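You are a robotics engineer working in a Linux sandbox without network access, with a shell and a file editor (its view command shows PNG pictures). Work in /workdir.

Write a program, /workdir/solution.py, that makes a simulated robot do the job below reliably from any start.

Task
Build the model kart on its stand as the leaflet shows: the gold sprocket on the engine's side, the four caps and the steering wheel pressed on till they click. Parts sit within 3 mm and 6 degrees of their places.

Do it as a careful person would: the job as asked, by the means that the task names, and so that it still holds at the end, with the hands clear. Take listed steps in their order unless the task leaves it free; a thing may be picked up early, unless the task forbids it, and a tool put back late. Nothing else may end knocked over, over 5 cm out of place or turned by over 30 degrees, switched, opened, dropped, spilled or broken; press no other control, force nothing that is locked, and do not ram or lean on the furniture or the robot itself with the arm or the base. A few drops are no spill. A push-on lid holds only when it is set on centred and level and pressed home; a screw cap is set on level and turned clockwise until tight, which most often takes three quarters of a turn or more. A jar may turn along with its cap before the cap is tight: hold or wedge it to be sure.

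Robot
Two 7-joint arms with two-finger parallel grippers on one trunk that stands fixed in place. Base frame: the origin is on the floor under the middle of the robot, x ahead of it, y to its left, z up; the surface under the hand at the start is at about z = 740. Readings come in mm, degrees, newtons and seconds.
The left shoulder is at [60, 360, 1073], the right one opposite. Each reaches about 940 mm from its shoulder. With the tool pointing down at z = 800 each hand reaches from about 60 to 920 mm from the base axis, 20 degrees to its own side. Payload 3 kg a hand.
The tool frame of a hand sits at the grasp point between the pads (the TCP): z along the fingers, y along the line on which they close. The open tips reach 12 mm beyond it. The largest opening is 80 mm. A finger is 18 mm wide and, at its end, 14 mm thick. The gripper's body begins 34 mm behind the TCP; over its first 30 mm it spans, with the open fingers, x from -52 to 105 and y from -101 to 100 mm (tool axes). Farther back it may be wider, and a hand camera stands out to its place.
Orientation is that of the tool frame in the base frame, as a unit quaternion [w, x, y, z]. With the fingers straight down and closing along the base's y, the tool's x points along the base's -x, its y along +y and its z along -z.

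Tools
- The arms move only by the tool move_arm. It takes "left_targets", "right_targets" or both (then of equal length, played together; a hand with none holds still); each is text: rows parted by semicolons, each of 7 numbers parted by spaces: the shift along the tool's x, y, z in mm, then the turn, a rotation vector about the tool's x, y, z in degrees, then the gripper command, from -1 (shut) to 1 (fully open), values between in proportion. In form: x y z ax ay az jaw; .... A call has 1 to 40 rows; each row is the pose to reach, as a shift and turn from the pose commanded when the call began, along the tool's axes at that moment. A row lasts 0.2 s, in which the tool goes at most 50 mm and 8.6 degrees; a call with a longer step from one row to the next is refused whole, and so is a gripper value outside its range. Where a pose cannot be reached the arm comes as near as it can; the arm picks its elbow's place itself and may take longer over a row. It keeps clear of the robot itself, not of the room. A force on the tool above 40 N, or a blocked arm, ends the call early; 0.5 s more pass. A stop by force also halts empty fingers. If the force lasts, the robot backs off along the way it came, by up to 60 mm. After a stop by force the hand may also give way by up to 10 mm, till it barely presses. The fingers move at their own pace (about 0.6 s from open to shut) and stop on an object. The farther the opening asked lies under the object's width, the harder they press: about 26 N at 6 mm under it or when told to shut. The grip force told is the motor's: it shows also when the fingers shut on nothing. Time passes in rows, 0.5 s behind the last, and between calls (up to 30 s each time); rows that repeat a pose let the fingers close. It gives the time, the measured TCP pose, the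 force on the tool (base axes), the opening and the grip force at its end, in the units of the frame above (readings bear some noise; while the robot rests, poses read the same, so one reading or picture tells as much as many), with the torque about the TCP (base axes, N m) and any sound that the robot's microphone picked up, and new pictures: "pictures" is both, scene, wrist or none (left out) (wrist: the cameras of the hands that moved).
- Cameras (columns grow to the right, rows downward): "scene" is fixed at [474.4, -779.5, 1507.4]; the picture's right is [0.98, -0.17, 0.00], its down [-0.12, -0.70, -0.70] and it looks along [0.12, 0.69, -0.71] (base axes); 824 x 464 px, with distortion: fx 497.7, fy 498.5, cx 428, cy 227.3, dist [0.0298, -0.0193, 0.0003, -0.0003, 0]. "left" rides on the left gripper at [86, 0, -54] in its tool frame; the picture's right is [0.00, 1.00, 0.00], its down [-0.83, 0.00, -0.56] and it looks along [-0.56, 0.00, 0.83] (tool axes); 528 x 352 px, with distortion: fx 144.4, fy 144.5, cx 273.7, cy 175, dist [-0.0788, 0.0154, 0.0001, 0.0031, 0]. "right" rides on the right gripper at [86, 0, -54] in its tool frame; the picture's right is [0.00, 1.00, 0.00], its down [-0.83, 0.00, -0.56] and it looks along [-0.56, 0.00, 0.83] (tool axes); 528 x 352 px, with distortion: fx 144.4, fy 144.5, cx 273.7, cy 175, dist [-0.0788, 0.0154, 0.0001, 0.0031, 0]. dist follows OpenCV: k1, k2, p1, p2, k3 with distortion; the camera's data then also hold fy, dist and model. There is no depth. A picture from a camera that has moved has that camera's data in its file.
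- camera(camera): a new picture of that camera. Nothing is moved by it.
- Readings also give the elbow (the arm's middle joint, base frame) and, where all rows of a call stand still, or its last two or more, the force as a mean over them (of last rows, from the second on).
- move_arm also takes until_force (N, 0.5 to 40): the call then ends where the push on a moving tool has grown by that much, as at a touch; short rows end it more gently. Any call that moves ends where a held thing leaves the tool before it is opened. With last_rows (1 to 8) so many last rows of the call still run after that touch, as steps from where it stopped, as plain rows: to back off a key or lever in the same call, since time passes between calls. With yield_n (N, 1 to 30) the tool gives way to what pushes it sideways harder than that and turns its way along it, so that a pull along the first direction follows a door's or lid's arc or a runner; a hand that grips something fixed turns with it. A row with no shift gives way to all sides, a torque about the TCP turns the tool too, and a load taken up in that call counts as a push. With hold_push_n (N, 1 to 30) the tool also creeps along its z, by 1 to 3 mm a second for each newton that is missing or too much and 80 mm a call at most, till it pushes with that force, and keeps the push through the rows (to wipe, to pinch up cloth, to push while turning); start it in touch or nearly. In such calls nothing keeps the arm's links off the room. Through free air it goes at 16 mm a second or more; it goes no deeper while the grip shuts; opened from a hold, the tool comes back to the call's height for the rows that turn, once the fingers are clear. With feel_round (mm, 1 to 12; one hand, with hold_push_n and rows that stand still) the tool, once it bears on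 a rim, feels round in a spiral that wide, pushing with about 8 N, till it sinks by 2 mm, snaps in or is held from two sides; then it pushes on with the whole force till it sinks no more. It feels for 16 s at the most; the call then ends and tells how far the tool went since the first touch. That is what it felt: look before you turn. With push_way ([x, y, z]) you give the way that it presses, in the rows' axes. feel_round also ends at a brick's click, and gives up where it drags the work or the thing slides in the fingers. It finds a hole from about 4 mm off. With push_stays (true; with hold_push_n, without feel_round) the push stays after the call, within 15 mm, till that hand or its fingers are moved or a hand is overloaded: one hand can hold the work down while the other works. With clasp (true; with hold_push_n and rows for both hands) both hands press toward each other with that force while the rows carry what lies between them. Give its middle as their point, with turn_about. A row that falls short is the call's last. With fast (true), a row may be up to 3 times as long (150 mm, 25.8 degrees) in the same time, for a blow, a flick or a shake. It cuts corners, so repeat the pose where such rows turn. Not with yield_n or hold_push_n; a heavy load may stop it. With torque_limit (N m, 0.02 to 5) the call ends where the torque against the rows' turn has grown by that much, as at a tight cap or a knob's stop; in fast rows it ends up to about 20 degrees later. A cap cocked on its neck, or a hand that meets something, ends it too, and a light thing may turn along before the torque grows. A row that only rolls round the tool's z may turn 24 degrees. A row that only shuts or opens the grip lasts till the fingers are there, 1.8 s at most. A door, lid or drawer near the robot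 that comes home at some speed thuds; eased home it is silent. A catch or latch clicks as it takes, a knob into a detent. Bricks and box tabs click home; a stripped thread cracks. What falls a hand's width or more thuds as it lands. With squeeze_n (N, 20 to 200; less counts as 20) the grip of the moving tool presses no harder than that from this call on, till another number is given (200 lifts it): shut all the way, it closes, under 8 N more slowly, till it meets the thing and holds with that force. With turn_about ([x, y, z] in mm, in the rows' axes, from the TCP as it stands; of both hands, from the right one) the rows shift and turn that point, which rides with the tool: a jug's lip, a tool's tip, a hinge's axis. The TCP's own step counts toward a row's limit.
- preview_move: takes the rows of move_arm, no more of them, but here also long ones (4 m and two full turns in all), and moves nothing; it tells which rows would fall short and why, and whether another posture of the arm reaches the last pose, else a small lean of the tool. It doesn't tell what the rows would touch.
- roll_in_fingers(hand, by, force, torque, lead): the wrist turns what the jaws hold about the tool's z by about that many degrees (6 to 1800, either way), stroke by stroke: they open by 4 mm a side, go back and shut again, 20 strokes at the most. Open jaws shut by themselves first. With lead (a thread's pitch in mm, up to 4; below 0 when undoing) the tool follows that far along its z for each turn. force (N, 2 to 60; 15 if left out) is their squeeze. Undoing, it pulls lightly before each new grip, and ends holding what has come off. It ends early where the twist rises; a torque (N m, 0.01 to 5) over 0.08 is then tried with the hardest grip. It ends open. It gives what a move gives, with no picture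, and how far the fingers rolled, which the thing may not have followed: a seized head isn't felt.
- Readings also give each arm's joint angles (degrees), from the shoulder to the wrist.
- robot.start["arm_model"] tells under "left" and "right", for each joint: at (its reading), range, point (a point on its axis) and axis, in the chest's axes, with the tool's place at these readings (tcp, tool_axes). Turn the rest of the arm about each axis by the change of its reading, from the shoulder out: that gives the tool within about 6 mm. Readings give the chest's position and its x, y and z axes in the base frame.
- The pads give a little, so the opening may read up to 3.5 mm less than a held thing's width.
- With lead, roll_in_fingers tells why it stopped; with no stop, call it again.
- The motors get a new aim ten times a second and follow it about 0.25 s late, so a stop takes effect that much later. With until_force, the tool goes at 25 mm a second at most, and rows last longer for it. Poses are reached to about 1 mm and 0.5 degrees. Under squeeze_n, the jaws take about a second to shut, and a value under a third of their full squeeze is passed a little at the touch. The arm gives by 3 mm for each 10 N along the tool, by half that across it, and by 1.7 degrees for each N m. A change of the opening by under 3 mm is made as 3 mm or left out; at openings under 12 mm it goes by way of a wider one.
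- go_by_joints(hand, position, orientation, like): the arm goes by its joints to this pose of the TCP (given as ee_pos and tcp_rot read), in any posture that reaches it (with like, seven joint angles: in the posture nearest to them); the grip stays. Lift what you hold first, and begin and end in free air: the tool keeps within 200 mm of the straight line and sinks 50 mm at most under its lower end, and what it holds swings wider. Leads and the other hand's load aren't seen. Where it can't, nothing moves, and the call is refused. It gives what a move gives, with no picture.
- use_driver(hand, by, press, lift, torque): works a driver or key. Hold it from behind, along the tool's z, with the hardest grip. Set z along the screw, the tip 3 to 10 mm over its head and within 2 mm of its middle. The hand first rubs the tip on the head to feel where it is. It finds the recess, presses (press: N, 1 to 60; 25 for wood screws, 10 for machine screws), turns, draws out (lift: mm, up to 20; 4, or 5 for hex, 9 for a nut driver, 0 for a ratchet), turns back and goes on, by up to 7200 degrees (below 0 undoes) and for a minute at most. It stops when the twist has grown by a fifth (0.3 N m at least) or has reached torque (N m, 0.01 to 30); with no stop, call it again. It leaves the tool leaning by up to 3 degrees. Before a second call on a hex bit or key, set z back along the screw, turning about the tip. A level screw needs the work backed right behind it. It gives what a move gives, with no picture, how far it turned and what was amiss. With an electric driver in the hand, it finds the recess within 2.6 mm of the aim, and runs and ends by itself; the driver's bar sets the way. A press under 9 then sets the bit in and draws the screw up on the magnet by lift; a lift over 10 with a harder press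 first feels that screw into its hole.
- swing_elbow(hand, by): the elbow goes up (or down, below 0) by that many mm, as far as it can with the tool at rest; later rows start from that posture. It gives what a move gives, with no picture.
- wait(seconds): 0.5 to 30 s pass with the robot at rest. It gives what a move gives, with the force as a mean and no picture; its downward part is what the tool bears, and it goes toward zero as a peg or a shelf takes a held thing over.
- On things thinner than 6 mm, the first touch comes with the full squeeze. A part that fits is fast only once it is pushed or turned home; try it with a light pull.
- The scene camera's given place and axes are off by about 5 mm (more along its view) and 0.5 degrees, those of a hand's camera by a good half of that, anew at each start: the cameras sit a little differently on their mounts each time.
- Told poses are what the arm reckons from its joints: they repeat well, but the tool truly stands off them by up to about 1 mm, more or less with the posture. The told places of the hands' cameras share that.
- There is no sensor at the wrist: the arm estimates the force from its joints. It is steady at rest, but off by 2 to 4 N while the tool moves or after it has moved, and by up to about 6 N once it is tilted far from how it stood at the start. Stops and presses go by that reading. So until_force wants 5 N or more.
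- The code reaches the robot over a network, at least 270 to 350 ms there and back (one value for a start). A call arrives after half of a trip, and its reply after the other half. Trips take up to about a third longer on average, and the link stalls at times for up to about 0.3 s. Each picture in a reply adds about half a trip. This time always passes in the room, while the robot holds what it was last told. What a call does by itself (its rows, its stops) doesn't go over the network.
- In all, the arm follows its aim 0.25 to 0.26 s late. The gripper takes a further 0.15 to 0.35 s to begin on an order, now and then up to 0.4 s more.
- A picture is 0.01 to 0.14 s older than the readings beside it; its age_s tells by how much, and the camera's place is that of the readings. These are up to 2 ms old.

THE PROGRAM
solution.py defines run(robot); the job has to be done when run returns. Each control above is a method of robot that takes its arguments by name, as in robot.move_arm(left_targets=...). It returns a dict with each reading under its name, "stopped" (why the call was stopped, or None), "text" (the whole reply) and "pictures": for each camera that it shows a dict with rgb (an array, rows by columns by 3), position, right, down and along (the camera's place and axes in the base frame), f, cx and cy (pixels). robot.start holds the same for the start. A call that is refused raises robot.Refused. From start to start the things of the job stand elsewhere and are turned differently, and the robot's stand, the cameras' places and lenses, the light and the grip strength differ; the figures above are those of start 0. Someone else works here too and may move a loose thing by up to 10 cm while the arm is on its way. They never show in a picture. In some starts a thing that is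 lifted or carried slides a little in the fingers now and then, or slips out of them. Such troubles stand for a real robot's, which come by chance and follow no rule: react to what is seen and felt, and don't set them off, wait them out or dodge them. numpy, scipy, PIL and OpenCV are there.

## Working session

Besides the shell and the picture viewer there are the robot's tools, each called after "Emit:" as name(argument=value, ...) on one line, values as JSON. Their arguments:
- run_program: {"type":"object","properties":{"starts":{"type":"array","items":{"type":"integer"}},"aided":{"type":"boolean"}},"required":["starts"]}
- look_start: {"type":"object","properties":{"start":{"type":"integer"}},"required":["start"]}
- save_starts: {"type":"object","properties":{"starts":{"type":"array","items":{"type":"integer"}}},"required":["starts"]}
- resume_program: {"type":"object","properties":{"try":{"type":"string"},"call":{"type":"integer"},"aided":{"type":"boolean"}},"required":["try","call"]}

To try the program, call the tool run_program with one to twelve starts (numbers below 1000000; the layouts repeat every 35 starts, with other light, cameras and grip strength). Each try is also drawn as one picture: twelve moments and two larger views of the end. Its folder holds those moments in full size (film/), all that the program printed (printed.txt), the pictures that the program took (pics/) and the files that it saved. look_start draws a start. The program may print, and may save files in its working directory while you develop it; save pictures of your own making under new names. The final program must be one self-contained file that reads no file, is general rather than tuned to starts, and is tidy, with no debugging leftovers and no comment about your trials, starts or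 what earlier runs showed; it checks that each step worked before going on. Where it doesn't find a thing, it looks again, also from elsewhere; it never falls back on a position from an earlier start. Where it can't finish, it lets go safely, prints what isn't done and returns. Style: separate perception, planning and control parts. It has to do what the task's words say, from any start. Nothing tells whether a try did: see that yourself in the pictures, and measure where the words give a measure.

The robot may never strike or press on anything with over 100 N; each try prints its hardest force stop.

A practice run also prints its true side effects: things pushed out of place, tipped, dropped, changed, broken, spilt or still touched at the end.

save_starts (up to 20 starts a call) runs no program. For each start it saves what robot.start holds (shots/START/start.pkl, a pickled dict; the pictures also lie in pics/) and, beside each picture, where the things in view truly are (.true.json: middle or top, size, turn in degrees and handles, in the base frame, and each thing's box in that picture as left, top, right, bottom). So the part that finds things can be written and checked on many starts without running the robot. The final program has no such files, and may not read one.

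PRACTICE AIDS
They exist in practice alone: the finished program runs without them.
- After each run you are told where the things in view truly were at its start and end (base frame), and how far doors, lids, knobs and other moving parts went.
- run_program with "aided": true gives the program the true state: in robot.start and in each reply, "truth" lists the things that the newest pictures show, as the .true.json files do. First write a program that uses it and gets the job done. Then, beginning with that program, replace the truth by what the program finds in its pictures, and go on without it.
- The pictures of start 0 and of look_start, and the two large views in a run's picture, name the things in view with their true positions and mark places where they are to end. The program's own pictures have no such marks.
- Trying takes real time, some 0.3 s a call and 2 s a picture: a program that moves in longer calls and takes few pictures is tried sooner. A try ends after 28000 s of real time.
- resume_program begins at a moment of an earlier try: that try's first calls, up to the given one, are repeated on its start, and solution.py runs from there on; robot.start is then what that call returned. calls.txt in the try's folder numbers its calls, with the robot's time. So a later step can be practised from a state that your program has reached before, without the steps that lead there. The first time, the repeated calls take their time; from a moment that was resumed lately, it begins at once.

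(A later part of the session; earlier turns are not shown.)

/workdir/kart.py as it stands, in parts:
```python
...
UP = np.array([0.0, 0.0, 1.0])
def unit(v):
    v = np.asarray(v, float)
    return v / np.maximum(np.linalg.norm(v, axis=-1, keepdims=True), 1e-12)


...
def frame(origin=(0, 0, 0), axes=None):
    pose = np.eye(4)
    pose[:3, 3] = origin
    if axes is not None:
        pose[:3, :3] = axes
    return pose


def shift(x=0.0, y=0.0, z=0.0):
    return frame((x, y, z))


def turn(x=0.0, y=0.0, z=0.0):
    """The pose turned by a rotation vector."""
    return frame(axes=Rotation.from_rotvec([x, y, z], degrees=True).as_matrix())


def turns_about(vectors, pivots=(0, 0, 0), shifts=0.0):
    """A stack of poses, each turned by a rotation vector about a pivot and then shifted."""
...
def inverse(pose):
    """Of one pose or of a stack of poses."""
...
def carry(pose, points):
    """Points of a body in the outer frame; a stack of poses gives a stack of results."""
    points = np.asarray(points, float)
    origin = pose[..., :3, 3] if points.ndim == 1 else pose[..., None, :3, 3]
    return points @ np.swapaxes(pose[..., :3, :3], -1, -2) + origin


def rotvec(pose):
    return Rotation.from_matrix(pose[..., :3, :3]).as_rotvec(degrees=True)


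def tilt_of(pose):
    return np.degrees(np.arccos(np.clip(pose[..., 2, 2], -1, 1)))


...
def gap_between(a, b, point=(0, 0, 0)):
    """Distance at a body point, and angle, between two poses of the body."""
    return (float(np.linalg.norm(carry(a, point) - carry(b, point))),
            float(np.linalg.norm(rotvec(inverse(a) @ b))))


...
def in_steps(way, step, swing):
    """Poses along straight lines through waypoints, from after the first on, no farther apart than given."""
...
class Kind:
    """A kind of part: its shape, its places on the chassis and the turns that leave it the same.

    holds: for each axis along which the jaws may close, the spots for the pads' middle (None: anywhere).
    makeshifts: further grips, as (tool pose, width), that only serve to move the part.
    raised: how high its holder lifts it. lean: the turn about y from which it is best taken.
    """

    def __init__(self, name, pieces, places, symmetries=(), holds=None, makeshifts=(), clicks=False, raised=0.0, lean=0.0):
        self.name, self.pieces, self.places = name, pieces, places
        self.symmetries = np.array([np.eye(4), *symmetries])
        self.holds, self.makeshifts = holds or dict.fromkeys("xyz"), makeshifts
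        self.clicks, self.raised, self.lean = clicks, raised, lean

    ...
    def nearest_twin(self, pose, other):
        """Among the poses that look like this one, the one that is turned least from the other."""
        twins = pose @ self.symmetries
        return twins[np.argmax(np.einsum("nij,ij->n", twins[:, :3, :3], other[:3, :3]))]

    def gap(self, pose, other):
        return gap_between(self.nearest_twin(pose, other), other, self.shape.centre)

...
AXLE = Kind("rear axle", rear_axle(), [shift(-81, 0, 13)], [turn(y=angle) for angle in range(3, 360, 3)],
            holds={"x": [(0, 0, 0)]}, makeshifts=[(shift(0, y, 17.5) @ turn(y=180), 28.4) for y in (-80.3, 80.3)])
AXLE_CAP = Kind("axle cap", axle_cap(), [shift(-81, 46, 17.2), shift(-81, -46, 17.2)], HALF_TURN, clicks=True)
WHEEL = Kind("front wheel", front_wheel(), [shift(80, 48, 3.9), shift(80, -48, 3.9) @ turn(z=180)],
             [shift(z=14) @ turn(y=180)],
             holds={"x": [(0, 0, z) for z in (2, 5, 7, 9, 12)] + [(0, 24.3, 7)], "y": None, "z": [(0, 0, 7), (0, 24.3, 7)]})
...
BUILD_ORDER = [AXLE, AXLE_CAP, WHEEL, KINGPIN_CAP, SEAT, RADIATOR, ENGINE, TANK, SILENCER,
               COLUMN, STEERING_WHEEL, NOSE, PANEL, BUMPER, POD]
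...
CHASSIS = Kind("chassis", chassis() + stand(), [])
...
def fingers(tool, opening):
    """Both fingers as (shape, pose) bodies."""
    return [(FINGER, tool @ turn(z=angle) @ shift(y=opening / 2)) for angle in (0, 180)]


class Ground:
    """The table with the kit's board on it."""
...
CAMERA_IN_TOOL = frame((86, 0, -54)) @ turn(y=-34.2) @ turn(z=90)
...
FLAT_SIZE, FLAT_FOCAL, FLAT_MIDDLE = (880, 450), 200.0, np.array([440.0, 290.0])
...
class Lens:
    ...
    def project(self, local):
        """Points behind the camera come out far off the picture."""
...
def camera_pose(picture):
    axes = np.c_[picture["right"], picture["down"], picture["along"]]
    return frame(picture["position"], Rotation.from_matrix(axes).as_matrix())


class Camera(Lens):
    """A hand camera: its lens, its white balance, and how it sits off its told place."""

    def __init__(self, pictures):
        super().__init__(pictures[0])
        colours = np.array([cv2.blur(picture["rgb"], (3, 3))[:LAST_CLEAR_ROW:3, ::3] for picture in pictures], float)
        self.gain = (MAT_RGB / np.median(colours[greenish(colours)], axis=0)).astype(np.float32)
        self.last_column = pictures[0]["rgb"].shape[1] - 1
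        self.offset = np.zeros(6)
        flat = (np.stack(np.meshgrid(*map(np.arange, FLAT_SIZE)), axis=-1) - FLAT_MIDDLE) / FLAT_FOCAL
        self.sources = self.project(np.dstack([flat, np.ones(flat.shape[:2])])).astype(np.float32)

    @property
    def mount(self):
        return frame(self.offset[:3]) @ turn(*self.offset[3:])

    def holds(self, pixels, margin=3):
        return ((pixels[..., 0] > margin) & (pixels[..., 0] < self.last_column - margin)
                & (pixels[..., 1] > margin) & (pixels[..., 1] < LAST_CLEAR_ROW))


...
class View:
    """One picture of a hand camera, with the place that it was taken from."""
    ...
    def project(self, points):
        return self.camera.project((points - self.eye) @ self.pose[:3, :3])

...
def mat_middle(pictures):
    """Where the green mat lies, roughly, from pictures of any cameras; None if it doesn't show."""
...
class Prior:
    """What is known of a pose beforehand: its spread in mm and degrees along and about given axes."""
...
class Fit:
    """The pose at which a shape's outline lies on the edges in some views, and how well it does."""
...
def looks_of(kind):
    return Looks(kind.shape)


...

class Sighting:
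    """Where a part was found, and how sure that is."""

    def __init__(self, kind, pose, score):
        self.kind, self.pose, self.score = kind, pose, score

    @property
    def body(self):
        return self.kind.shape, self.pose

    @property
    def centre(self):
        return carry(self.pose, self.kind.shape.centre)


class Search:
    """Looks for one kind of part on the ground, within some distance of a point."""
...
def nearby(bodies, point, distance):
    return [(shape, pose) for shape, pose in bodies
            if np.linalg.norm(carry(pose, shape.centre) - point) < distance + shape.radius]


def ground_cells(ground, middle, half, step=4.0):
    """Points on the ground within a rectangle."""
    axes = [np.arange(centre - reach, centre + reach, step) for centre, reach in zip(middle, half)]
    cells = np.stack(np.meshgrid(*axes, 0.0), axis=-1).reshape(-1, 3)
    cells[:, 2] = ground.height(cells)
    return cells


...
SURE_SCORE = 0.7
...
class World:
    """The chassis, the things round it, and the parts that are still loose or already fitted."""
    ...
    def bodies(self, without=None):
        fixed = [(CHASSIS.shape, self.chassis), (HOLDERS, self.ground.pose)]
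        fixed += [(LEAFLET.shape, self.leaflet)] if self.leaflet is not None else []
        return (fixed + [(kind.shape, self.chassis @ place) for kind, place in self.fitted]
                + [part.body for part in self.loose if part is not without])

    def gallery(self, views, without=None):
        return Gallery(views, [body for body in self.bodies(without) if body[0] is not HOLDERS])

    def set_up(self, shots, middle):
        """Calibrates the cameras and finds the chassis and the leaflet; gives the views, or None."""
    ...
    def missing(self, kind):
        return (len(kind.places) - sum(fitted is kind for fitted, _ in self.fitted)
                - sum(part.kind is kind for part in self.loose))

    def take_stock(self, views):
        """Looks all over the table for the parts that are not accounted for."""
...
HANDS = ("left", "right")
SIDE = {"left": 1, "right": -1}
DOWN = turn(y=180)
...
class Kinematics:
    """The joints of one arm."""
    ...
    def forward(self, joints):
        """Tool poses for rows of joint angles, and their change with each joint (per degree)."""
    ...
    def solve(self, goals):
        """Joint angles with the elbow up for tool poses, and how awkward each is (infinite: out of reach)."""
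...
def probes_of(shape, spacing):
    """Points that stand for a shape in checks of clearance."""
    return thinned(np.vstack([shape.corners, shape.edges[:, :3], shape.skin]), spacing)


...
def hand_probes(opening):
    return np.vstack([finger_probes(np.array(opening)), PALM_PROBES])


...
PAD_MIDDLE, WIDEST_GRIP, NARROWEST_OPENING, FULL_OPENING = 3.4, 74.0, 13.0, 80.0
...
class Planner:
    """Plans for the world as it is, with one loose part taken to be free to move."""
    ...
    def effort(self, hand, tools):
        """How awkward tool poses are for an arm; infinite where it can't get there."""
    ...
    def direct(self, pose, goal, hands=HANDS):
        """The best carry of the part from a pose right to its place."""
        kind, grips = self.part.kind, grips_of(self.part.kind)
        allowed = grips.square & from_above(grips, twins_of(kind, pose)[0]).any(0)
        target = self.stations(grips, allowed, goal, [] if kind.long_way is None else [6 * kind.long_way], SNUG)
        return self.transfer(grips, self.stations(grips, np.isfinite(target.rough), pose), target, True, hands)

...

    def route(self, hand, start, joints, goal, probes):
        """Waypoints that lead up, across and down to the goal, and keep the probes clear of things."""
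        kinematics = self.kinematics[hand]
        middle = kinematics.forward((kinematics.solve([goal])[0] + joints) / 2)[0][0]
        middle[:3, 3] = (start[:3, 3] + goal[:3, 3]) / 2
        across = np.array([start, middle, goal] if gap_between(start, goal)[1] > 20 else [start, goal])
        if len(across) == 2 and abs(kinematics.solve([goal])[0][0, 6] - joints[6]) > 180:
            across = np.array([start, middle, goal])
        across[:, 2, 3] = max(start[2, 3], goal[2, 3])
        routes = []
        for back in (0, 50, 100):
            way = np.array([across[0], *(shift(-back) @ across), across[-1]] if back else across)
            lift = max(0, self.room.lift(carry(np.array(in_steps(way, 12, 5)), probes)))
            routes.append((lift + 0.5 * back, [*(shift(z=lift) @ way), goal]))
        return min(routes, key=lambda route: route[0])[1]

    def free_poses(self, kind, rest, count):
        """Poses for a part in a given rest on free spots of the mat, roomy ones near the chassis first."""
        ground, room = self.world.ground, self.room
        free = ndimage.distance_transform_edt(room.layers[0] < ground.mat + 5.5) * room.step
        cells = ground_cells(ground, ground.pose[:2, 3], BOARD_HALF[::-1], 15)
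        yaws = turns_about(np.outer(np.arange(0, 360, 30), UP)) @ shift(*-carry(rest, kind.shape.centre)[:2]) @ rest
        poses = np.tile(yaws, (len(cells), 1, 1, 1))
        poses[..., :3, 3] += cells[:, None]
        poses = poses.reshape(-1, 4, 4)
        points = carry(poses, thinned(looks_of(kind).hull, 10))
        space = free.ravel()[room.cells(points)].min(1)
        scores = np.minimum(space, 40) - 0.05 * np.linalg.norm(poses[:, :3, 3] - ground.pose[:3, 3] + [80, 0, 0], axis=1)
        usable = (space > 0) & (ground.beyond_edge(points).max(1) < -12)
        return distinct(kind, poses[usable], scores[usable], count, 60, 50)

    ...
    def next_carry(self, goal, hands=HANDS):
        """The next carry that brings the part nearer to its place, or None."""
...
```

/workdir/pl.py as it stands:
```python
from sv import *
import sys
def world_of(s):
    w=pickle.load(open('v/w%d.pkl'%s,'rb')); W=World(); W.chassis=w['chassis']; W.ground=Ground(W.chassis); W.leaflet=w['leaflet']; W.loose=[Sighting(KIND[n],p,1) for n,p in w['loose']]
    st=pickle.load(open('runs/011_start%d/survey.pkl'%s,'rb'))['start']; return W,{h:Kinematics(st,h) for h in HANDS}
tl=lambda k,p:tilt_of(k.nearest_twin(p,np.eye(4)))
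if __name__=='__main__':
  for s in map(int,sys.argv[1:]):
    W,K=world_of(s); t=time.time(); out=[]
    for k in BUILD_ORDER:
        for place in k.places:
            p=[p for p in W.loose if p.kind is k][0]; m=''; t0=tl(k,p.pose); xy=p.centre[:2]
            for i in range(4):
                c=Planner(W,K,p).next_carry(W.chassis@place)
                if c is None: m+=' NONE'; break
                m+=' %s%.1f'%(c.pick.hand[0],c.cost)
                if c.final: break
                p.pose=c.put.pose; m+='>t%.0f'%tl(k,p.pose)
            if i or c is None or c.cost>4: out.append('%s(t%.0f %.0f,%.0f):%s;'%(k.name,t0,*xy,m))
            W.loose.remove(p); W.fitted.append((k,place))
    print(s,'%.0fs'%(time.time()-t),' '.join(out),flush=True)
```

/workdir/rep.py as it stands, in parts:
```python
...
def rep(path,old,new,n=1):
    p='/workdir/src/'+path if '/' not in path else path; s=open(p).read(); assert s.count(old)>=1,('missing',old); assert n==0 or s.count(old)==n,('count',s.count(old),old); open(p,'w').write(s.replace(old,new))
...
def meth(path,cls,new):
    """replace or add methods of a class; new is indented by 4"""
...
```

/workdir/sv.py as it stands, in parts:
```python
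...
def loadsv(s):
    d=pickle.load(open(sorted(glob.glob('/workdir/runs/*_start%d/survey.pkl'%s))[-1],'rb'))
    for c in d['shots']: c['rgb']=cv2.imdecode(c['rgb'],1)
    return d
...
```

```bash
cd /workdir && export OMP_NUM_THREADS=1 OPENBLAS_NUM_THREADS=1 && cat > src/68_sights.py <<'E'
# ======================================================================================
# Planning: where to look from
# ======================================================================================

SURVEY_HEIGHT = 940.0


def parking(hand):
    return shift(430, 500 * SIDE[hand], 1050) @ DOWN


def leaning_out(kinematics, point, yaw, lean):
    """The hand pointing down, turned by the yaw and leaning with its tips away from the shoulder."""
    outward = unit((point - kinematics.shoulder) * [1, 1, 0])
    return turn(*lean * np.cross(outward, UP)) @ turn(z=yaw) @ DOWN


def survey_tools(kinematics, hand, middle):
    """Tool poses for pictures of one hand's half of the table, from the near side and from the far side."""
    columns = [y for y in middle[1] + np.linspace(-450, 450, 8) if y * SIDE[hand] > 0]
    tools = []
    for row, (ahead, facing) in enumerate(((-175, 0), (-20, 0), (150, 180))):
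        for y in sorted(columns, key=abs, reverse=row != 1):
            spot = np.array([middle[0] + ahead, y, SURVEY_HEIGHT])
            outward = unit((spot - kinematics.shoulder) * [1, 1, 0])
            ways = np.array(list(itertools.product((0, 45, -45, 90, -90), (0, 15, 30), (-80, -40, 0, 40, 80, 120, 160))))
            tried = np.array([leaning_out(kinematics, spot, facing + yaw, lean) for yaw, lean, _ in ways])
            tried[:, :3, 3] = spot - np.outer(ways[:, 2], outward) - tried[:, :3, :3] @ CAMERA_IN_TOOL[:3, 3]
            tried[:, 2, 3] = np.maximum(tried[:, 2, 3], SURVEY_HEIGHT - 50)
            costs = np.abs(ways) @ [1 / 90, 1 / 30, 1 / 60] + 2 * kinematics.solve(tried)[1]
            if np.isfinite(costs).any():
                tools.append(tried[np.argmin(costs)])
    return tools


def close_tools(planner, point, liked=None, unlike=None, away=70.0):
    """A hand and two poses from which it sees a point from either side.

    liked: a hand and a pose to stay near. unlike: a pose whose side of the point is to be avoided.
    """
    probes, best = hand_probes(FULL_OPENING)[::3], (np.inf, None, [])
    for hand in HANDS:
        ways = np.array(list(itertools.product(range(0, 360, 30), (0, 15, 30))))
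        axes = np.array([shift(*point) @ leaning_out(planner.kinematics[hand], point, *way) for way in ways])
        costs = ways[:, 1] / 30 + (liked is not None and liked[0] != hand) * 2.0
        if liked is not None:
            costs += np.linalg.norm(rotvec(axes @ inverse(liked[1])), axis=1) / 90
        if unlike is not None:
            costs += 2.5 * axes[:, :3, 0] @ unlike[:3, 0]
        pairs = []
        for side in (-1, 1):
            tools = axes @ shift(-35, side * 0.85 * away, -away)
            lifts = np.array([max(0, planner.room.lift(carry(tool, probes))) for tool in tools])
            tools[:, 2, 3] += lifts
            costs = costs + lifts / 60 + planner.effort(hand, tools)
            pairs.append(tools)
        if costs.min() < best[0]:
            best = (costs.min(), hand, [tools[np.argmin(costs)] for tools in pairs])
    return best[1:]


E
cat > src/80_arms.py <<'E'
# ======================================================================================
# Control: the arms
# ======================================================================================

TOUCH = 7.0


class Arms:
    """Moves the hands and keeps the newest readings."""

    def __init__(self, robot):
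        self.robot, self.reply = robot, robot.start
        self.kinematics = {hand: Kinematics(robot.start, hand) for hand in HANDS}
        self.asked = dict.fromkeys(HANDS, FULL_OPENING)
        self.clicks = 0

    def pose(self, hand):
        w, x, y, z = self.reply[hand + "_tcp_rot"]
        return frame(self.reply[hand + "_ee_pos"], Rotation.from_quat([x, y, z, w]).as_matrix())

    def opening(self, hand):
        return self.reply[hand + "_grip_width"]

    def joints(self, hand):
        return np.array(self.reply[hand + "_joint angles"])

    def force(self, hand):
        return np.array(self.reply[hand + "_wrist_force"])

    def is_at(self, hand, goal, slack=3.0):
        distance, angle = gap_between(self.pose(hand), goal)
        return distance < slack and angle < 0.7 * slack

    def _rows(self, hand, steps, **options):
        jaw = 2 * self.asked[hand] / FULL_OPENING - 1
        rows = np.c_[steps[:, :3, 3], rotvec(steps), np.full(len(steps), jaw)]
        text = "; ".join(" ".join(f"{value:.3f}" for value in row) for row in rows)
        self.reply = self.robot.move_arm(**{hand + "_targets": text}, **options)
        self.clicks += "click" in self.reply["text"]
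        return not self.reply["stopped"]

    def glide(self, hand, *goals, step=42.0, swing=7.5, **options):
        """Goes in straight lines through the goals; tells whether nothing stopped it."""
        poses = np.array(in_steps([self.pose(hand), *goals], step, swing))
        return all(self._rows(hand, inverse(self.pose(hand)) @ poses[first:first + 40], **options)
                   for first in range(0, len(poses), 40))

    def creep(self, hand, goal, step=5.0, force=TOUCH):
        """Goes slowly and stops at a touch."""
        return self.glide(hand, goal, step=step, swing=3, until_force=force)

    def set_opening(self, hand, opening):
        self.asked[hand] = opening
        self._rows(hand, np.eye(4)[None])

    def feel_round(self, hand, reach, force):
        """Presses down and searches in a spiral till the held part sinks."""
        down = (self.pose(hand)[:3, :3].T @ -UP).tolist()
        self._rows(hand, np.array([np.eye(4)] * 3), hold_push_n=force, feel_round=reach, push_way=down)

    def go_by_joints(self, hand, goal):
        x, y, z, w = Rotation.from_matrix(goal[:3, :3]).as_quat()
        like = self.kinematics[hand].solve([goal])[0][0]
        try:
            self.reply = self.robot.go_by_joints(hand=hand, position=goal[:3, 3].tolist(),
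                                                 orientation=[w, x, y, z], like=like.tolist())
        except self.robot.Refused:
            return False
        return self.is_at(hand, goal)

    def shoot(self, hand):
        """A picture from a hand's camera, and the opening of its fingers."""
        self.reply = self.robot.camera(camera=hand)
        return self.reply["pictures"][hand], self.opening(hand)


class Pilot:
    """Takes the hands through free air; the one that isn't working is parked."""

    def __init__(self, arms, world):
        self.arms, self.world = arms, world
        self.out = set(HANDS)

    def planner(self, part=None):
        return Planner(self.world, self.arms.kinematics, part)

    def park(self, hand):
        self.arms.asked[hand] = FULL_OPENING
        self._follow(hand, parking(hand), hand_probes(FULL_OPENING))
        self.out.discard(hand)

    def go(self, hand, goal, load=np.zeros((0, 3)), alone=True):
        """Brings the hand, with the points of its load, to the goal; tells whether it got there."""
        for other in self.out - {hand} if alone else ():
            self.park(other)
        self.out.add(hand)
        probes = np.vstack([hand_probes(max(self.arms.opening(hand), self.arms.asked[hand])), load])
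        if self._follow(hand, goal, probes):
            return True
        note("go failed", hand, gap_between(self.arms.pose(hand), goal), self.arms.joints(hand))  #dev
        spot = parking(hand)[:3, 3] * [1, 0.7, 1]
        self._follow(hand, frame(spot, self.arms.pose(hand)[:3, :3]), probes)
        return self.arms.go_by_joints(hand, frame(spot, goal[:3, :3])) and self._follow(hand, goal, probes)

    def _follow(self, hand, goal, probes):
        arms = self.arms
        room = self.planner().room if self.world.chassis is not None else None
        arms.glide(hand, *route(arms.kinematics[hand], room, arms.pose(hand), arms.joints(hand), goal, probes))
        return arms.is_at(hand, goal, 5)


E
cat > src/85_scout.py <<'E'
# ======================================================================================
# Control: looking
# ======================================================================================

class Trouble(Exception):
    """The job can't go on."""


class Scout:
    """Takes the cameras to where they are needed and keeps the world up to date."""

    def __init__(self, pilot):
        self.pilot, self.arms, self.world = pilot, pilot.arms, pilot.world

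    def view(self, hand):
        return View(self.world.cameras[hand], *self.arms.shoot(hand))

    def _sweep(self, middle):
        shots = {}
        for hand in HANDS:
            self.arms.asked[hand] = FULL_OPENING
            tools = survey_tools(self.arms.kinematics[hand], hand, middle)
            shots[hand] = [self.arms.shoot(hand) for tool in tools if self.pilot.go(hand, tool)]
        return shots

    def first_survey(self):
        """Finds the chassis, the leaflet and the parts."""
        pictures = list(self.arms.robot.start["pictures"].values())
        for attempt in range(3):
            middle = mat_middle(pictures)
            if middle is not None:
                shots = self._sweep(middle)
                views = self.world.set_up(shots, middle)
                if views is not None:
                    self.world.take_stock(views)
                    return
                pictures = [picture for taken in shots.values() for picture, _ in taken]
            else:
                for hand in HANDS:
                    self.pilot.go(hand, shift(500, (150 + 150 * attempt) * SIDE[hand], 1150) @ DOWN)
                    pictures.append(self.arms.shoot(hand)[0])
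        raise Trouble("the chassis wasn't found")

    def survey(self, offset=(0, 0, 0)):
        """Looks at the whole table anew."""
        shots = self._sweep(self.world.chassis[:3, 3] + offset)
        self.world.loose = []
        self.world.take_stock([View(self.world.cameras[hand], *shot) for hand in HANDS for shot in shots[hand]])

    def look_at(self, point, **wishes):
        """Two close views of a point."""
        hand, tools = close_tools(self.pilot.planner(), point, **wishes)
        if hand is not None:
            self.arms.asked[hand] = FULL_OPENING
            tools.sort(key=lambda tool: gap_between(tool, self.arms.pose(hand))[0])
        return [self.view(hand) for tool in tools if self.pilot.go(hand, tool)]

    def examine(self, part, liked=None):
        """Looks closely at a loose part and notes how it lies; gives the views, or None if it is gone."""
        world, views = self.world, []
        for wishes in ({"liked": liked}, {"liked": liked, "unlike": None}):
            if "unlike" in wishes and views:
                wishes["unlike"] = views[-1].tool
            views += self.look_at(part.centre, **wishes)
            found = world.search(part, views, 30) or world.search(part, views, 130)
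            note("examine", part.kind.name, found and (round(found.score, 2), np.round(part.kind.gap(found.pose, part.pose), 1), show(found)))  #dev
            if found is not None:
                moved = np.linalg.norm(found.centre - part.centre) > 25
                part.pose, part.score = found.pose, found.score
                if moved:
                    views = []
                elif found.score > 1.1 and found.upright:
                    break
        if found is None:
            world.loose.remove(part)
            return None
        return views


E
cat > src/90_builder.py <<'E'
# ======================================================================================
# Control: building
# ======================================================================================

ATTEMPTS = 9


class Held:
    """A part in a hand."""

    def __init__(self, hand, kind, in_hand, width):
        self.hand, self.kind, self.in_hand, self.width = hand, kind, in_hand, width

    @property
    def load(self):
        return carry(self.in_hand, probes_of(self.kind.shape, 8.0))


class Builder:
    """Fits the parts one after the other."""

    def __init__(self, robot):
        self.world, self.arms = World(), Arms(robot)
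        self.pilot = Pilot(self.arms, self.world)
        self.scout = Scout(self.pilot)

    def build(self):
        self.scout.first_survey()
        for kind in BUILD_ORDER:
            for place in kind.places:
                self.fit(kind, place)

    def fit(self, kind, place):
        for _ in range(ATTEMPTS):
            goal = self.world.chassis @ place
            part, plan = self.choose(kind, goal)
            views = self.scout.examine(part, plan and (plan.pick.hand, plan.pick.tool))
            plan = self.pilot.planner(part).next_carry(goal) if views is not None else None
            note("plan", kind.name, plan and (plan.pick.hand, plan.final, round(plan.cost, 1), plan.width, plan.pick.opening, plan.put.opening, tell(plan.pick.tool), tell(inverse(goal) @ plan.put.tool)))  #dev
            held = self.pick(part, plan, views) if plan is not None else None
            if held is not None and plan.final and self.insert(held, plan, place):
                return
            if held is not None and not plan.final:
                self.set_down(held, plan.put)
        raise Trouble(f"the {kind.name} couldn't be fitted")

    def choose(self, kind, goal):
        """The loose part of this kind that is easiest to bring to the goal, and its first carry."""
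        for offset in ((0, 0, 0), (-60, 55, 0), None):
            parts = [part for part in self.world.loose if part.kind is kind]
            if parts:
                plans = [(part, self.pilot.planner(part).direct(part.pose, goal)) for part in parts]
                return min(plans, key=lambda pair: np.inf if pair[1] is None else pair[1].cost)
            if offset is not None:
                self.scout.survey(offset)
        raise Trouble(f"the {kind.name} wasn't found")

    def hover(self, stop, load=np.zeros((0, 3)), least=25.0):
        """The pose above a stop that is clear of everything."""
        probes = np.vstack([hand_probes(stop.opening), load])
        return shift(z=max(least, self.pilot.planner().room.lift(carry(stop.tool, probes)))) @ stop.tool

    def pick(self, part, plan, views):
        """Takes the part and lifts it; None if that failed."""
        arms, stop, hand, kind = self.arms, plan.pick, plan.pick.hand, part.kind
        arms.asked[hand] = stop.opening
        above = self.hover(stop)
        if not self.pilot.go(hand, above):
            return None
        pose = self.world.confirm(part, stop.pose, views, self.scout.view(hand))
        if pose is None:
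            return None
        tool = pose @ inverse(stop.pose) @ stop.tool
        if not arms.creep(hand, tool) and not arms.is_at(hand, tool):
            note("pick blocked", tell(inverse(tool) @ arms.pose(hand)))  #dev
            arms.glide(hand, above)
            return None
        if not arms.is_at(hand, tool, 0.8):
            arms.creep(hand, tool)
        arms.set_opening(hand, 0)
        width, miss = arms.opening(hand), inverse(arms.pose(hand)) @ tool
        note("grip", width, plan.width, tell(miss))  #dev
        if not -3.5 < width - plan.width < 3:
            arms.set_opening(hand, stop.opening)
            arms.glide(hand, above)
            return None
        self.world.loose.remove(part)
        held = Held(hand, kind, shift(miss[0, 3], 0, miss[2, 3]) @ inverse(tool) @ pose, width)
        arms.glide(hand, shift(z=25) @ tool, step=10)
        arms.glide(hand, self.hover(stop, held.load, 40))
        if not self.check_hold(held, self.scout.view(hand)):
            self.world.loose.append(part)
            return None
        return held

    def check_hold(self, held, view):
        """Updates how the part sits in the hand; tells whether it is still there."""
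        if self.arms.opening(held.hand) < held.width - 3:
            return False
        tool = self.arms.pose(held.hand)
        fit = Fit(held.kind.shape, Prior(tool @ held.in_hand, (1, 0.4, 0.7, 1, 3, 1), tool[:3, :3]), [view],
                  reaches=(4, 3, 2, 1.5), point=carry(inverse(held.in_hand), PAD_MIDDLE * UP), most=400)
        note("in hand", tell(inverse(tool) @ fit.pose @ inverse(held.in_hand)), round(fit.agreement, 2), round(fit.length), show(Sighting(held.kind, fit.pose, 0)))  #dev
        held.in_hand = inverse(tool) @ fit.pose
        return True

    def set_down(self, held, stop):
        arms, hand = self.arms, held.hand
        tool = stop.pose @ inverse(held.in_hand)
        above = self.hover(stop, held.load)
        self.pilot.go(hand, above, held.load)
        arms.creep(hand, shift(z=3) @ tool)
        arms.creep(hand, shift(z=-1.5) @ tool, step=1)
        part = Sighting(held.kind, arms.pose(hand) @ held.in_hand, 0)
        arms.set_opening(hand, stop.opening)
        arms.glide(hand, shift(z=12) @ arms.pose(hand), step=6)
        arms.glide(hand, above)
        self.world.loose.append(part)

    def insert(self, held, plan, place):
        arms, hand, kind, stop = self.arms, held.hand, held.kind, plan.put
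        spot = inverse(self.world.chassis) @ stop.pose
        above = self.hover(stop, held.load)
        self.pilot.go(hand, above, held.load)
        tool = stop.pose @ inverse(held.in_hand)
        for _ in range(3):
            arms.creep(hand, shift(z=kind.depth + 4) @ tool)
            view = self.scout.view(hand)
            self.check_hold(held, view)
            chassis = self.world.chassis_in([view], [(kind.shape, arms.pose(hand) @ held.in_hand)])
            tool = chassis @ spot @ inverse(held.in_hand)
            miss = inverse(chassis @ spot) @ shift(z=-kind.depth - 4) @ arms.pose(hand) @ held.in_hand
            note("aim", tell(miss), "chassis", tell(inverse(self.world.chassis) @ chassis))  #dev
            if np.linalg.norm(miss[:2, 3]) < 1.5:
                break
        for _ in range(2):
            arms.creep(hand, shift(z=kind.depth + 2) @ tool)
            note("ready", tell(inverse(chassis @ spot) @ arms.pose(hand) @ held.in_hand))  #dev
        arms.creep(hand, shift(z=-4) @ tool, step=1)
        note("down", tell(inverse(chassis @ spot) @ arms.pose(hand) @ held.in_hand), arms.force(hand))  #dev
        if kind.clicks:
            arms.creep(hand, shift(z=-12) @ tool, step=1, force=28)
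            note("pressed", tell(inverse(chassis @ spot) @ arms.pose(hand) @ held.in_hand), arms.force(hand), arms.clicks)  #dev
        arms.set_opening(hand, stop.opening)
        arms.glide(hand, shift(z=25) @ arms.pose(hand), step=8)
        view = self.scout.view(hand)
        fit = Fit(kind.shape, Prior(chassis @ spot, (1, 1, 3, 3, 3, 3)), [view], self.world.bodies(), most=400)
        note("after", tell(inverse(chassis @ spot) @ fit.pose), round(fit.agreement, 2), show(Sighting(kind, fit.pose, 0)))  #dev
        self.world.fitted.append((kind, place))
        arms.glide(hand, above)
        checkpoint(self)  #dev
        return True


def run(robot):
    builder = Builder(robot)
    try:
        builder.build()
    except Trouble as trouble:
        print("Not done:", trouble)
    for hand in HANDS:
        builder.pilot.park(hand)
E
cat > devtail.py <<'E'


# ---- dev tail ----
import os, pickle, time, traceback, resource
_log = {}
def note(*a):
    if 'f' in _log: print(*a, file=_log['f'], flush=True)
def tell(p): return '[%.1f %.1f %.1f | %.1f %.1f %.1f]' % (*p[:3, 3], *rotvec(p))
def show(p):
    s = 'at %.1f %.1f %.1f yaw %.0f tilt %.0f' % (*p.centre, np.degrees(np.arctan2(p.pose[1, 0], p.pose[0, 0])), tilt_of(p.pose))
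    T = [t for t in _log.get('truth') or [] if p.kind.name.split()[-1] in t['name'] and np.linalg.norm(p.centre - t['centre']) < 25]
    if T:
        t = min(T, key=lambda t: np.linalg.norm(p.centre - t['centre'])); s += ' TRUE %s %s yaw %s tilt %s' % (t['name'][-5:], np.round(t['centre'] - p.centre, 1), t['yaw'], t['tilt'])
    return s
class Proxy:
    def __init__(s, robot): s.robot, s.start, s.Refused, s.n = robot, robot.start, robot.Refused, 0
    def __getattr__(s, name):
        def call(**k):
            r = getattr(s.robot, name)(**k); s.n += 1; h = k.get('hand') or k.get('camera') or ('left' if 'left_targets' in k else 'right')
            if r.get('truth'): _log['truth'] = r['truth']
            o = {a: b for a, b in k.items() if 'targets' not in a and a not in ('position', 'orientation', 'like')}
            rows = k.get(h + '_targets', '').count(';') + 1; extra = {a: b for a, b in r.items() if a not in s.start and a != 'pictures'}
            if name != 'camera': note('   #%d t%.0f %s %s %dr %s -> %s F%s w%.1f %s %s' % (s.n, r['time'], name[:4], h[0], rows, o or '', r[h + '_ee_pos'], r[h + '_wrist_force'], r[h + '_grip_width'], (r['stopped'] or '')[:45], extra or ''))
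            else: note('   #%d pic %s' % (s.n, h[0]))
            return r
        return call
def checkpoint(b):
    w = b.world; n = b.arms.robot.n
    pickle.dump(dict(n=n, cameras=w.cameras, chassis=w.chassis, ground=w.ground.pose, leaflet=w.leaflet, loose=[(p.kind.name, p.pose, p.score) for p in w.loose], fitted=[(k.name, p) for k, p in w.fitted], kin=b.arms.kinematics, asked=b.arms.asked, out=b.pilot.out) and
        dict(n=n, cameras={h: {a: v for a, v in vars(c).items() if a != 'sources'} for h, c in w.cameras.items()}, chassis=w.chassis, ground=w.ground.pose, leaflet=w.leaflet, loose=[(p.kind.name, p.pose, p.score) for p in w.loose], fitted=[(k.name, p) for k, p in w.fitted], start=_log['start'], asked=b.arms.asked, out=b.pilot.out), open('state%d.pkl' % n, 'wb'))
    note('== checkpoint', n, 'fitted', len(w.fitted), 'real %.0f cpu %.0f MB %.0f' % (time.time() - _log['t0'], time.process_time(), resource.getrusage(0).ru_maxrss / 1024))
def restore(w, d):
    K = {k.name: k for k in BUILD_ORDER}
    for h, c in d['cameras'].items():
        cam = w.cameras[h] = Camera.__new__(Camera); vars(cam).update(c)
        flat = (np.stack(np.meshgrid(*map(np.arange, FLAT_SIZE)), axis=-1) - FLAT_MIDDLE) / FLAT_FOCAL; cam.sources = cam.project(np.dstack([flat, np.ones(flat.shape[:2])])).astype(np.float32)
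    w.chassis, w.ground, w.leaflet = d['chassis'], Ground(d['ground']), d['leaflet']; w.loose = [Sighting(K[n], p, s) for n, p, s in d['loose']]
    w.fitted = [(K[n], min(K[n].places, key=lambda q: np.abs(q - p).sum())) for n, p in d['fitted']]
_run, _first, _fit = run, Scout.first_survey, Builder.fit
def run(robot):
    _log.update(f=open('log.txt', 'w'), t0=time.time()); P = Proxy(robot); d = None
    if robot.start['time'] > 1:
        d = pickle.load(open(open('/workdir/resume.txt').read().strip(), 'rb')); P.n = d['n']; P.start = {**d['start'], **robot.start}
    _log['start'] = {k: P.start[k] for k in ('arm_model', 'chest position', 'chest axes')}
    def first(s):
        if d is None:
            _first(s); note('survey', tell(s.world.chassis), [(p.kind.name, round(p.score, 2), round(tilt_of(p.pose))) for p in s.world.loose if p.score < 1 or not p.upright], 'missing', [k.name for k in BUILD_ORDER if s.world.missing(k)]); checkpoint(s)
        else: restore(s.world, d); s.arms.asked, s.pilot.out = d['asked'], d['out']
    def fit(s, kind, place):
        if not any(k is kind and p is place for k, p in s.world.fitted):
            if len(s.world.fitted) >= STOP_AT: raise Trouble('dev stop')
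            note('=====', kind.name); _fit(s, kind, place)
    Scout.first_survey, Builder.fit = first, fit
    try: _run(P)
    except Exception: note(traceback.format_exc()); print(traceback.format_exc()[-600:])
    note('END real %.0f cpu %.0f' % (time.time() - _log['t0'], time.process_time()))
E
cat > build.sh <<'E'
#!/bin/bash
# ./build.sh [stop_at] : kart.py and dev solution.py ; ./build.sh final : clean solution.py
cd /workdir; cat src/*.py devtail.py > kart.py
if [ "$1" = final ]; then cat src/*.py | grep -v '#dev$' > solution.py; else (cat kart.py; echo "STOP_AT = ${1:-99}") > solution.py; fi
E
python - <<'E'
from rep import *
import re
s=open('/workdir/src/66_planner.py').read()
i=s.index('    def route('); j=s.index('    def free_poses(')
s=s[:i]+s[j:]
s=s.rstrip('\n')+'''


def route(kinematics, room, start, joints, goal, probes):
    """Waypoints that lead up, across and down to the goal, and keep the probes clear of things in the room."""
    last = kinematics.solve([goal])[0][0]
    middle = kinematics.forward((last + joints)[None] / 2)[0][0]
    middle[:3, 3] = (start[:3, 3] + goal[:3, 3]) / 2
    across = np.array([start, middle, goal] if abs(last[6] - joints[6]) > 90 else [start, goal])
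    across[:, 2, 3] = max(start[2, 3], goal[2, 3])
    routes = []
    for back in (0, 50, 100):
        way = np.array([across[0], *(shift(-back) @ across), across[-1]] if back else across)
        lift = 0 if room is None else max(0, room.lift(carry(np.array(in_steps(way, 12, 5)), probes)))
        routes.append((lift + 0.5 * back, [*(shift(z=lift) @ way), goal]))
    return min(routes, key=lambda way: way[0])[1]


'''
open('/workdir/src/66_planner.py','w').write(s)
meth('45_search.py','Sighting','''
    @property
    def upright(self):
        return tilt_of(self.kind.nearest_twin(self.pose, np.eye(4))) < 12
''')
meth('50_world.py','World','''
    def search(self, part, views, reach):
        """Looks for a loose part round the spot where it was last seen; None if it isn't there."""
        if not views:
            return None
        centre = part.kind.shape.centre
        flips = turns_about([angle * axis for axis in np.eye(3) for angle in (90, 180, 270)], centre)
        cells = ground_cells(self.ground, part.centre[:2], (reach + 0.5 * part.kind.shape.radius,) * 2, 3.0)
        found = Search(self.gallery(views, part), self.ground, part.kind).best(cells, [part.pose, *(part.pose @ flips)])
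        return found if found is not None and found.score > SURE_SCORE else None

    def confirm(self, part, pose, views, last):
        """The part's pose with the help of one more view; None if that shows it no longer there."""
        shape = part.kind.shape
        others = nearby(self.bodies(part), part.centre, shape.radius + 80)
        alone = Fit(shape, Prior(pose, (1, 1, 1, 2, 2, 2)), [last], others)
        flat = abs(pose[2, :3] @ looks_of(part.kind).rests[:, 2, :3].T).max() > 0.9999
        fit = Fit(shape, Prior(pose, (1, 1, 0.5, 0.2, 0.2, 2) if flat else (1, 1, 1, 2, 2, 2)), [*views, last], others, (2, 1.5), most=300)
        note("confirm", tell(inverse(pose) @ alone.pose), round(alone.agreement, 2), tell(inverse(pose) @ fit.pose), round(fit.agreement, 2), show(Sighting(part.kind, fit.pose, 0)))  #dev
        return fit.pose if alone.agreement > 0.5 * fit.agreement and gap_between(alone.pose, pose, shape.centre)[0] < 3 else None

    def chassis_in(self, views, others=()):
        """The chassis as these views show it."""
        others = [*others, *((kind.shape, self.chassis @ place) for kind, place in self.fitted)]
        prior = Prior(self.chassis, (1.2, 1.2, 0.8, 0.25, 0.25, 0.5))
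        return Fit(CHASSIS.shape, prior, views, others, most=1200).pose
''')
rep('25_parts.py','clicks=False, raised=0.0, lean=0.0):','clicks=False, depth=7.3, raised=0.0, lean=0.0):')
rep('25_parts.py','self.clicks, self.raised, self.lean = clicks, raised, lean','self.clicks, self.depth, self.raised, self.lean = clicks, depth, raised, lean')
rep('25_parts.py','    raised: how high','    depth: how far above its place it begins to go on. raised: how high')
rep('25_parts.py','holds={"x": [(0, 0, 0)]}, makeshifts','depth=12.5, holds={"x": [(0, 0, 0)]}, makeshifts')
rep('25_parts.py','[shift(z=14) @ turn(y=180)],','[shift(z=14) @ turn(y=180)], depth=21,')
E
./build.sh 8; python -c "
from pl import *
W,K=world_of(35)
for h in HANDS:
    for T in survey_tools(K[h],h,W.chassis[:3,3]): print(h[0],T[:3,3].round(),round(180-tilt_of(T)),round(np.degrees(np.arctan2(-T[1,0],-T[0,0]))),end='; ')
print(close_tools(Planner(W,K),W.loose[0].centre))
"
```

```text
l [606. 484. 890.] 0 0; l [606. 356. 890.] 0 0; l [606. 227. 890.] 0 0; l [606.  99. 890.] 0 0; l [761.  99. 890.] 0 0; l [761. 227. 890.] 0 0; l [761. 356. 890.] 0 0; l [761. 484. 890.] 0 0; l [759. 484. 890.] 0 180; l [759. 356. 890.] 0 180; l [759. 227. 890.] 0 180; l [759.  99. 890.] 0 180; r [ 606. -416.  890.] 0 0; r [ 606. -287.  890.] 0 0; r [ 606. -159.  890.] 0 0; r [606. -30. 890.] 0 0; r [761. -30. 890.] 0 0; r [ 761. -159.  890.] 0 0; r [ 761. -287.  890.] 0 0; r [ 761. -416.  890.] 0 0; r [ 759. -416.  890.] 0 180; r [ 759. -287.  890.] 0 180; r [ 759. -159.  890.] 0 180; r [759. -30. 890.] 0 180; ('left', [array([[ 8.66025404e-01,  5.00000000e-01, -1.06057524e-16,
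         6.82827361e+02],
       [ 5.00000000e-01, -8.66025404e-01, -6.12323400e-17,
         2.69354394e+02],
       [-1.22464680e-16,  0.00000000e+00, -1.00000000e+00,
         8.38815382e+02],
       [ 0.00000000e+00,  0.00000000e+00,  0.00000000e+00,
         1.00000000e+00]]), array([[ 8.66025404e-01,  5.00000000e-01, -1.06057524e-16,
         7.42327361e+02],
       [ 5.00000000e-01, -8.66025404e-01, -6.12323400e-17,
         1.66297371e+02],
       [-1.22464680e-16,  0.00000000e+00, -1.00000000e+00,
         8.38815382e+02],
       [ 0.00000000e+00,  0.00000000e+00,  0.00000000e+00,
         1.00000000e+00]])])
```

Emit:
run_program(starts=[35], aided=true)

```text
start 35: the program ran to its end; ended at 7 s after 3 calls; force stops 0; side effects: none; picture: runs/012_start35/film.png
truly, at the start (base frame, mm): kart rear axle middle [743.0, 235.0, 770.0], turned -90.0 degrees; kart front wheel middle [829.0, -199.0, 768.0], turned 125.0 degrees; side pod middle [556.0, 118.0, 761.0], turned -90.0 degrees; kart front wheel middle [826.0, -88.0, 768.0], turned -103.0 degrees; side pod middle [556.0, -58.0, 761.0], turned -90.0 degrees; kart seat middle [848.0, 308.0, 779.0], turned -4.0 degrees; kart engine middle [732.0, 312.0, 772.0], turned -149.0 degrees; kart radiator middle [613.0, 359.0, 775.0], turned 28.0 degrees; kart silencer middle [659.0, 326.0, 766.0], turned 0.0 degrees; steering column middle [760.0, -245.0, 776.0], turned 88.0 degrees; kart fuel tank middle [811.0, -265.0, 766.0], turned -90.0 degrees; number panel middle [632.0, -301.0, 777.0], turned -146.0 degrees; nose cone middle [657.0, -405.0, 759.0], turned 27.0 degrees; kart rear bumper middle [745.0, 415.0, 764.0], turned -90.0 degrees; axle cap middle [521.0, 19.0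, 753.0], turned 146.0 degrees; kingpin cap middle [724.0, -175.0, 756.0], turned 73.0 degrees
truly, at the end (base frame, mm): kart rear axle middle [743.0, 235.0, 770.0], turned -90.0 degrees; kart front wheel middle [829.0, -199.0, 768.0], turned 125.0 degrees; side pod middle [556.0, 118.0, 761.0], turned -90.0 degrees; kart front wheel middle [826.0, -88.0, 768.0], turned -103.0 degrees; side pod middle [556.0, -58.0, 761.0], turned -90.0 degrees; kart seat middle [848.0, 308.0, 779.0], turned -4.0 degrees; kart engine middle [732.0, 312.0, 772.0], turned -149.0 degrees; kart radiator middle [613.0, 359.0, 775.0], turned 28.0 degrees; kart silencer middle [659.0, 326.0, 766.0], turned 0.0 degrees; steering column middle [760.0, -245.0, 776.0], turned 88.0 degrees; kart fuel tank middle [811.0, -265.0, 766.0], turned -90.0 degrees; number panel middle [632.0, -301.0, 777.0], turned -146.0 degrees; nose cone middle [657.0, -405.0, 759.0], turned 27.0 degrees; kart rear bumper middle [745.0, 415.0, 764.0], turned -90.0 degrees; axle cap middle [521.0, 19.0, 753.0], turned 146.0 degrees; kingpin cap middle [724.0, -175.0, 756.0], turned 73.0 degrees
kpoint(s)
    ~~~~~~^^^
  File "solution.py", line 1946, in first_survey
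    shots = self._sweep(middle)
  File "solution.py", line 1937, in _sweep
    shots[hand] = [self.arms.shoot(hand) for tool in tools if self.pilot.go(hand, tool)]
                   ~~~~~~~~~~~~~~~^^^^^^
  File "solution.py", line 1877, in shoot
    return self.reply["pictures"][hand], self.opening(hand)
                                         ~~~~~~~~~~~~^^^^^^
  File "solution.py", line 1825, in opening
    return self.reply[hand + "_grip_width"]
           ~~~~~~~~~~^^^^^^^^^^^^^^^^^^^^^^
KeyError: 'left_grip_width'
```

```bash
cd /workdir && export OMP_NUM_THREADS=1 OPENBLAS_NUM_THREADS=1 && cat > t.py <<'E'
from sv import *
for s in (35,36):
    d=loadsv(s)
    for h in HANDS:
        D=np.array([np.r_[(m:=inverse(c['tcp'])@camera_pose(c)@inverse(CAMERA_IN_TOOL))[:3,3],rotvec(m)] for c in d['shots'] if c['cam']==h]); print(D.mean(0).round(2),D.std(0).round(2))
E
python t.py; python - <<'E'
from rep import *
rep('80_arms.py','''        self.reply = self.robot.camera(camera=hand)
        return self.reply["pictures"][hand], self.opening(hand)''','''        return self.robot.camera(camera=hand)["pictures"][hand], self.opening(hand)''')
E
./build.sh 8
```

```text
[-0.32  0.59 -0.38 -0.08 -0.01 -0.05] [0.13 0.24 0.18 0.07 0.03 0.05]
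[ 0.53 -0.63 -0.82 -0.07 -0.05 -0.02] [0.23 0.48 0.48 0.09 0.08 0.1 ]
[ 0.33  0.72 -0.25  0.01  0.04 -0.06] [0.26 0.37 0.35 0.16 0.1  0.09]
[-0.57 -0.75 -0.95  0.03  0.05 -0.04] [0.24 0.34 0.31 0.06 0.09 0.12]
```

Emit:
run_program(starts=[35], aided=true)

```text
start 35: the program ran to its end; ended at 475 s after 245 calls; force stops 0; side effects: none; picture: runs/013_start35/film.png
truly, at the start (base frame, mm): kart rear axle middle [743.0, 235.0, 770.0], turned -90.0 degrees; kart front wheel middle [829.0, -199.0, 768.0], turned 125.0 degrees; side pod middle [556.0, 118.0, 761.0], turned -90.0 degrees; kart front wheel middle [826.0, -88.0, 768.0], turned -103.0 degrees; side pod middle [556.0, -58.0, 761.0], turned -90.0 degrees; kart seat middle [848.0, 308.0, 779.0], turned -4.0 degrees; kart engine middle [732.0, 312.0, 772.0], turned -149.0 degrees; kart radiator middle [613.0, 359.0, 775.0], turned 28.0 degrees; kart silencer middle [659.0, 326.0, 766.0], turned 0.0 degrees; steering column middle [760.0, -245.0, 776.0], turned 88.0 degrees; kart fuel tank middle [811.0, -265.0, 766.0], turned -90.0 degrees; number panel middle [632.0, -301.0, 777.0], turned -146.0 degrees; nose cone middle [657.0, -405.0, 759.0], turned 27.0 degrees; kart rear bumper middle [745.0, 415.0, 764.0], turned -90.0 degrees; axle cap middle [521.0, 19.0, 753.0], turned 146.0 degrees; kingpin cap middle [724.0, -175.0, 756.0], turned 73.0 degrees
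truly, at the end (base frame, mm): kart rear axle middle [695.0, 119.0, 781.0], turned -90.0 degrees; kart front wheel middle [756.0, -42.0, 779.0], turned -91.0 degrees; side pod middle [555.0, 121.0, 761.0], turned -90.0 degrees; kart front wheel middle [633.0, -42.0, 778.0], turned 90.0 degrees; side pod middle [556.0, -54.0, 761.0], turned -90.0 degrees; kart seat middle [694.0, 69.0, 804.0], turned -90.0 degrees; kart engine middle [731.0, 317.0, 772.0], turned -149.0 degrees; kart radiator middle [612.0, 363.0, 775.0], turned 29.0 degrees; kart silencer middle [658.0, 330.0, 766.0], turned 0.0 degrees; steering column middle [760.0, -241.0, 776.0], turned 88.0 degrees; kart fuel tank middle [760.0, -323.0, 766.0], turned -132.0 degrees; number panel middle [633.0, -297.0, 777.0], turned -146.0 degrees; nose cone middle [657.0, -403.0, 758.0], turned 27.0 degrees; kart rear bumper middle [744.0, 419.0, 764.0], turned -90.0 degrees; axle cap middle [649.0, 119.0, 792.0], turned -90.0 degrees; kingpin cap middle [743.0, -42.0, 793.0], turned -121.0 degrees
Not done: dev stop
```

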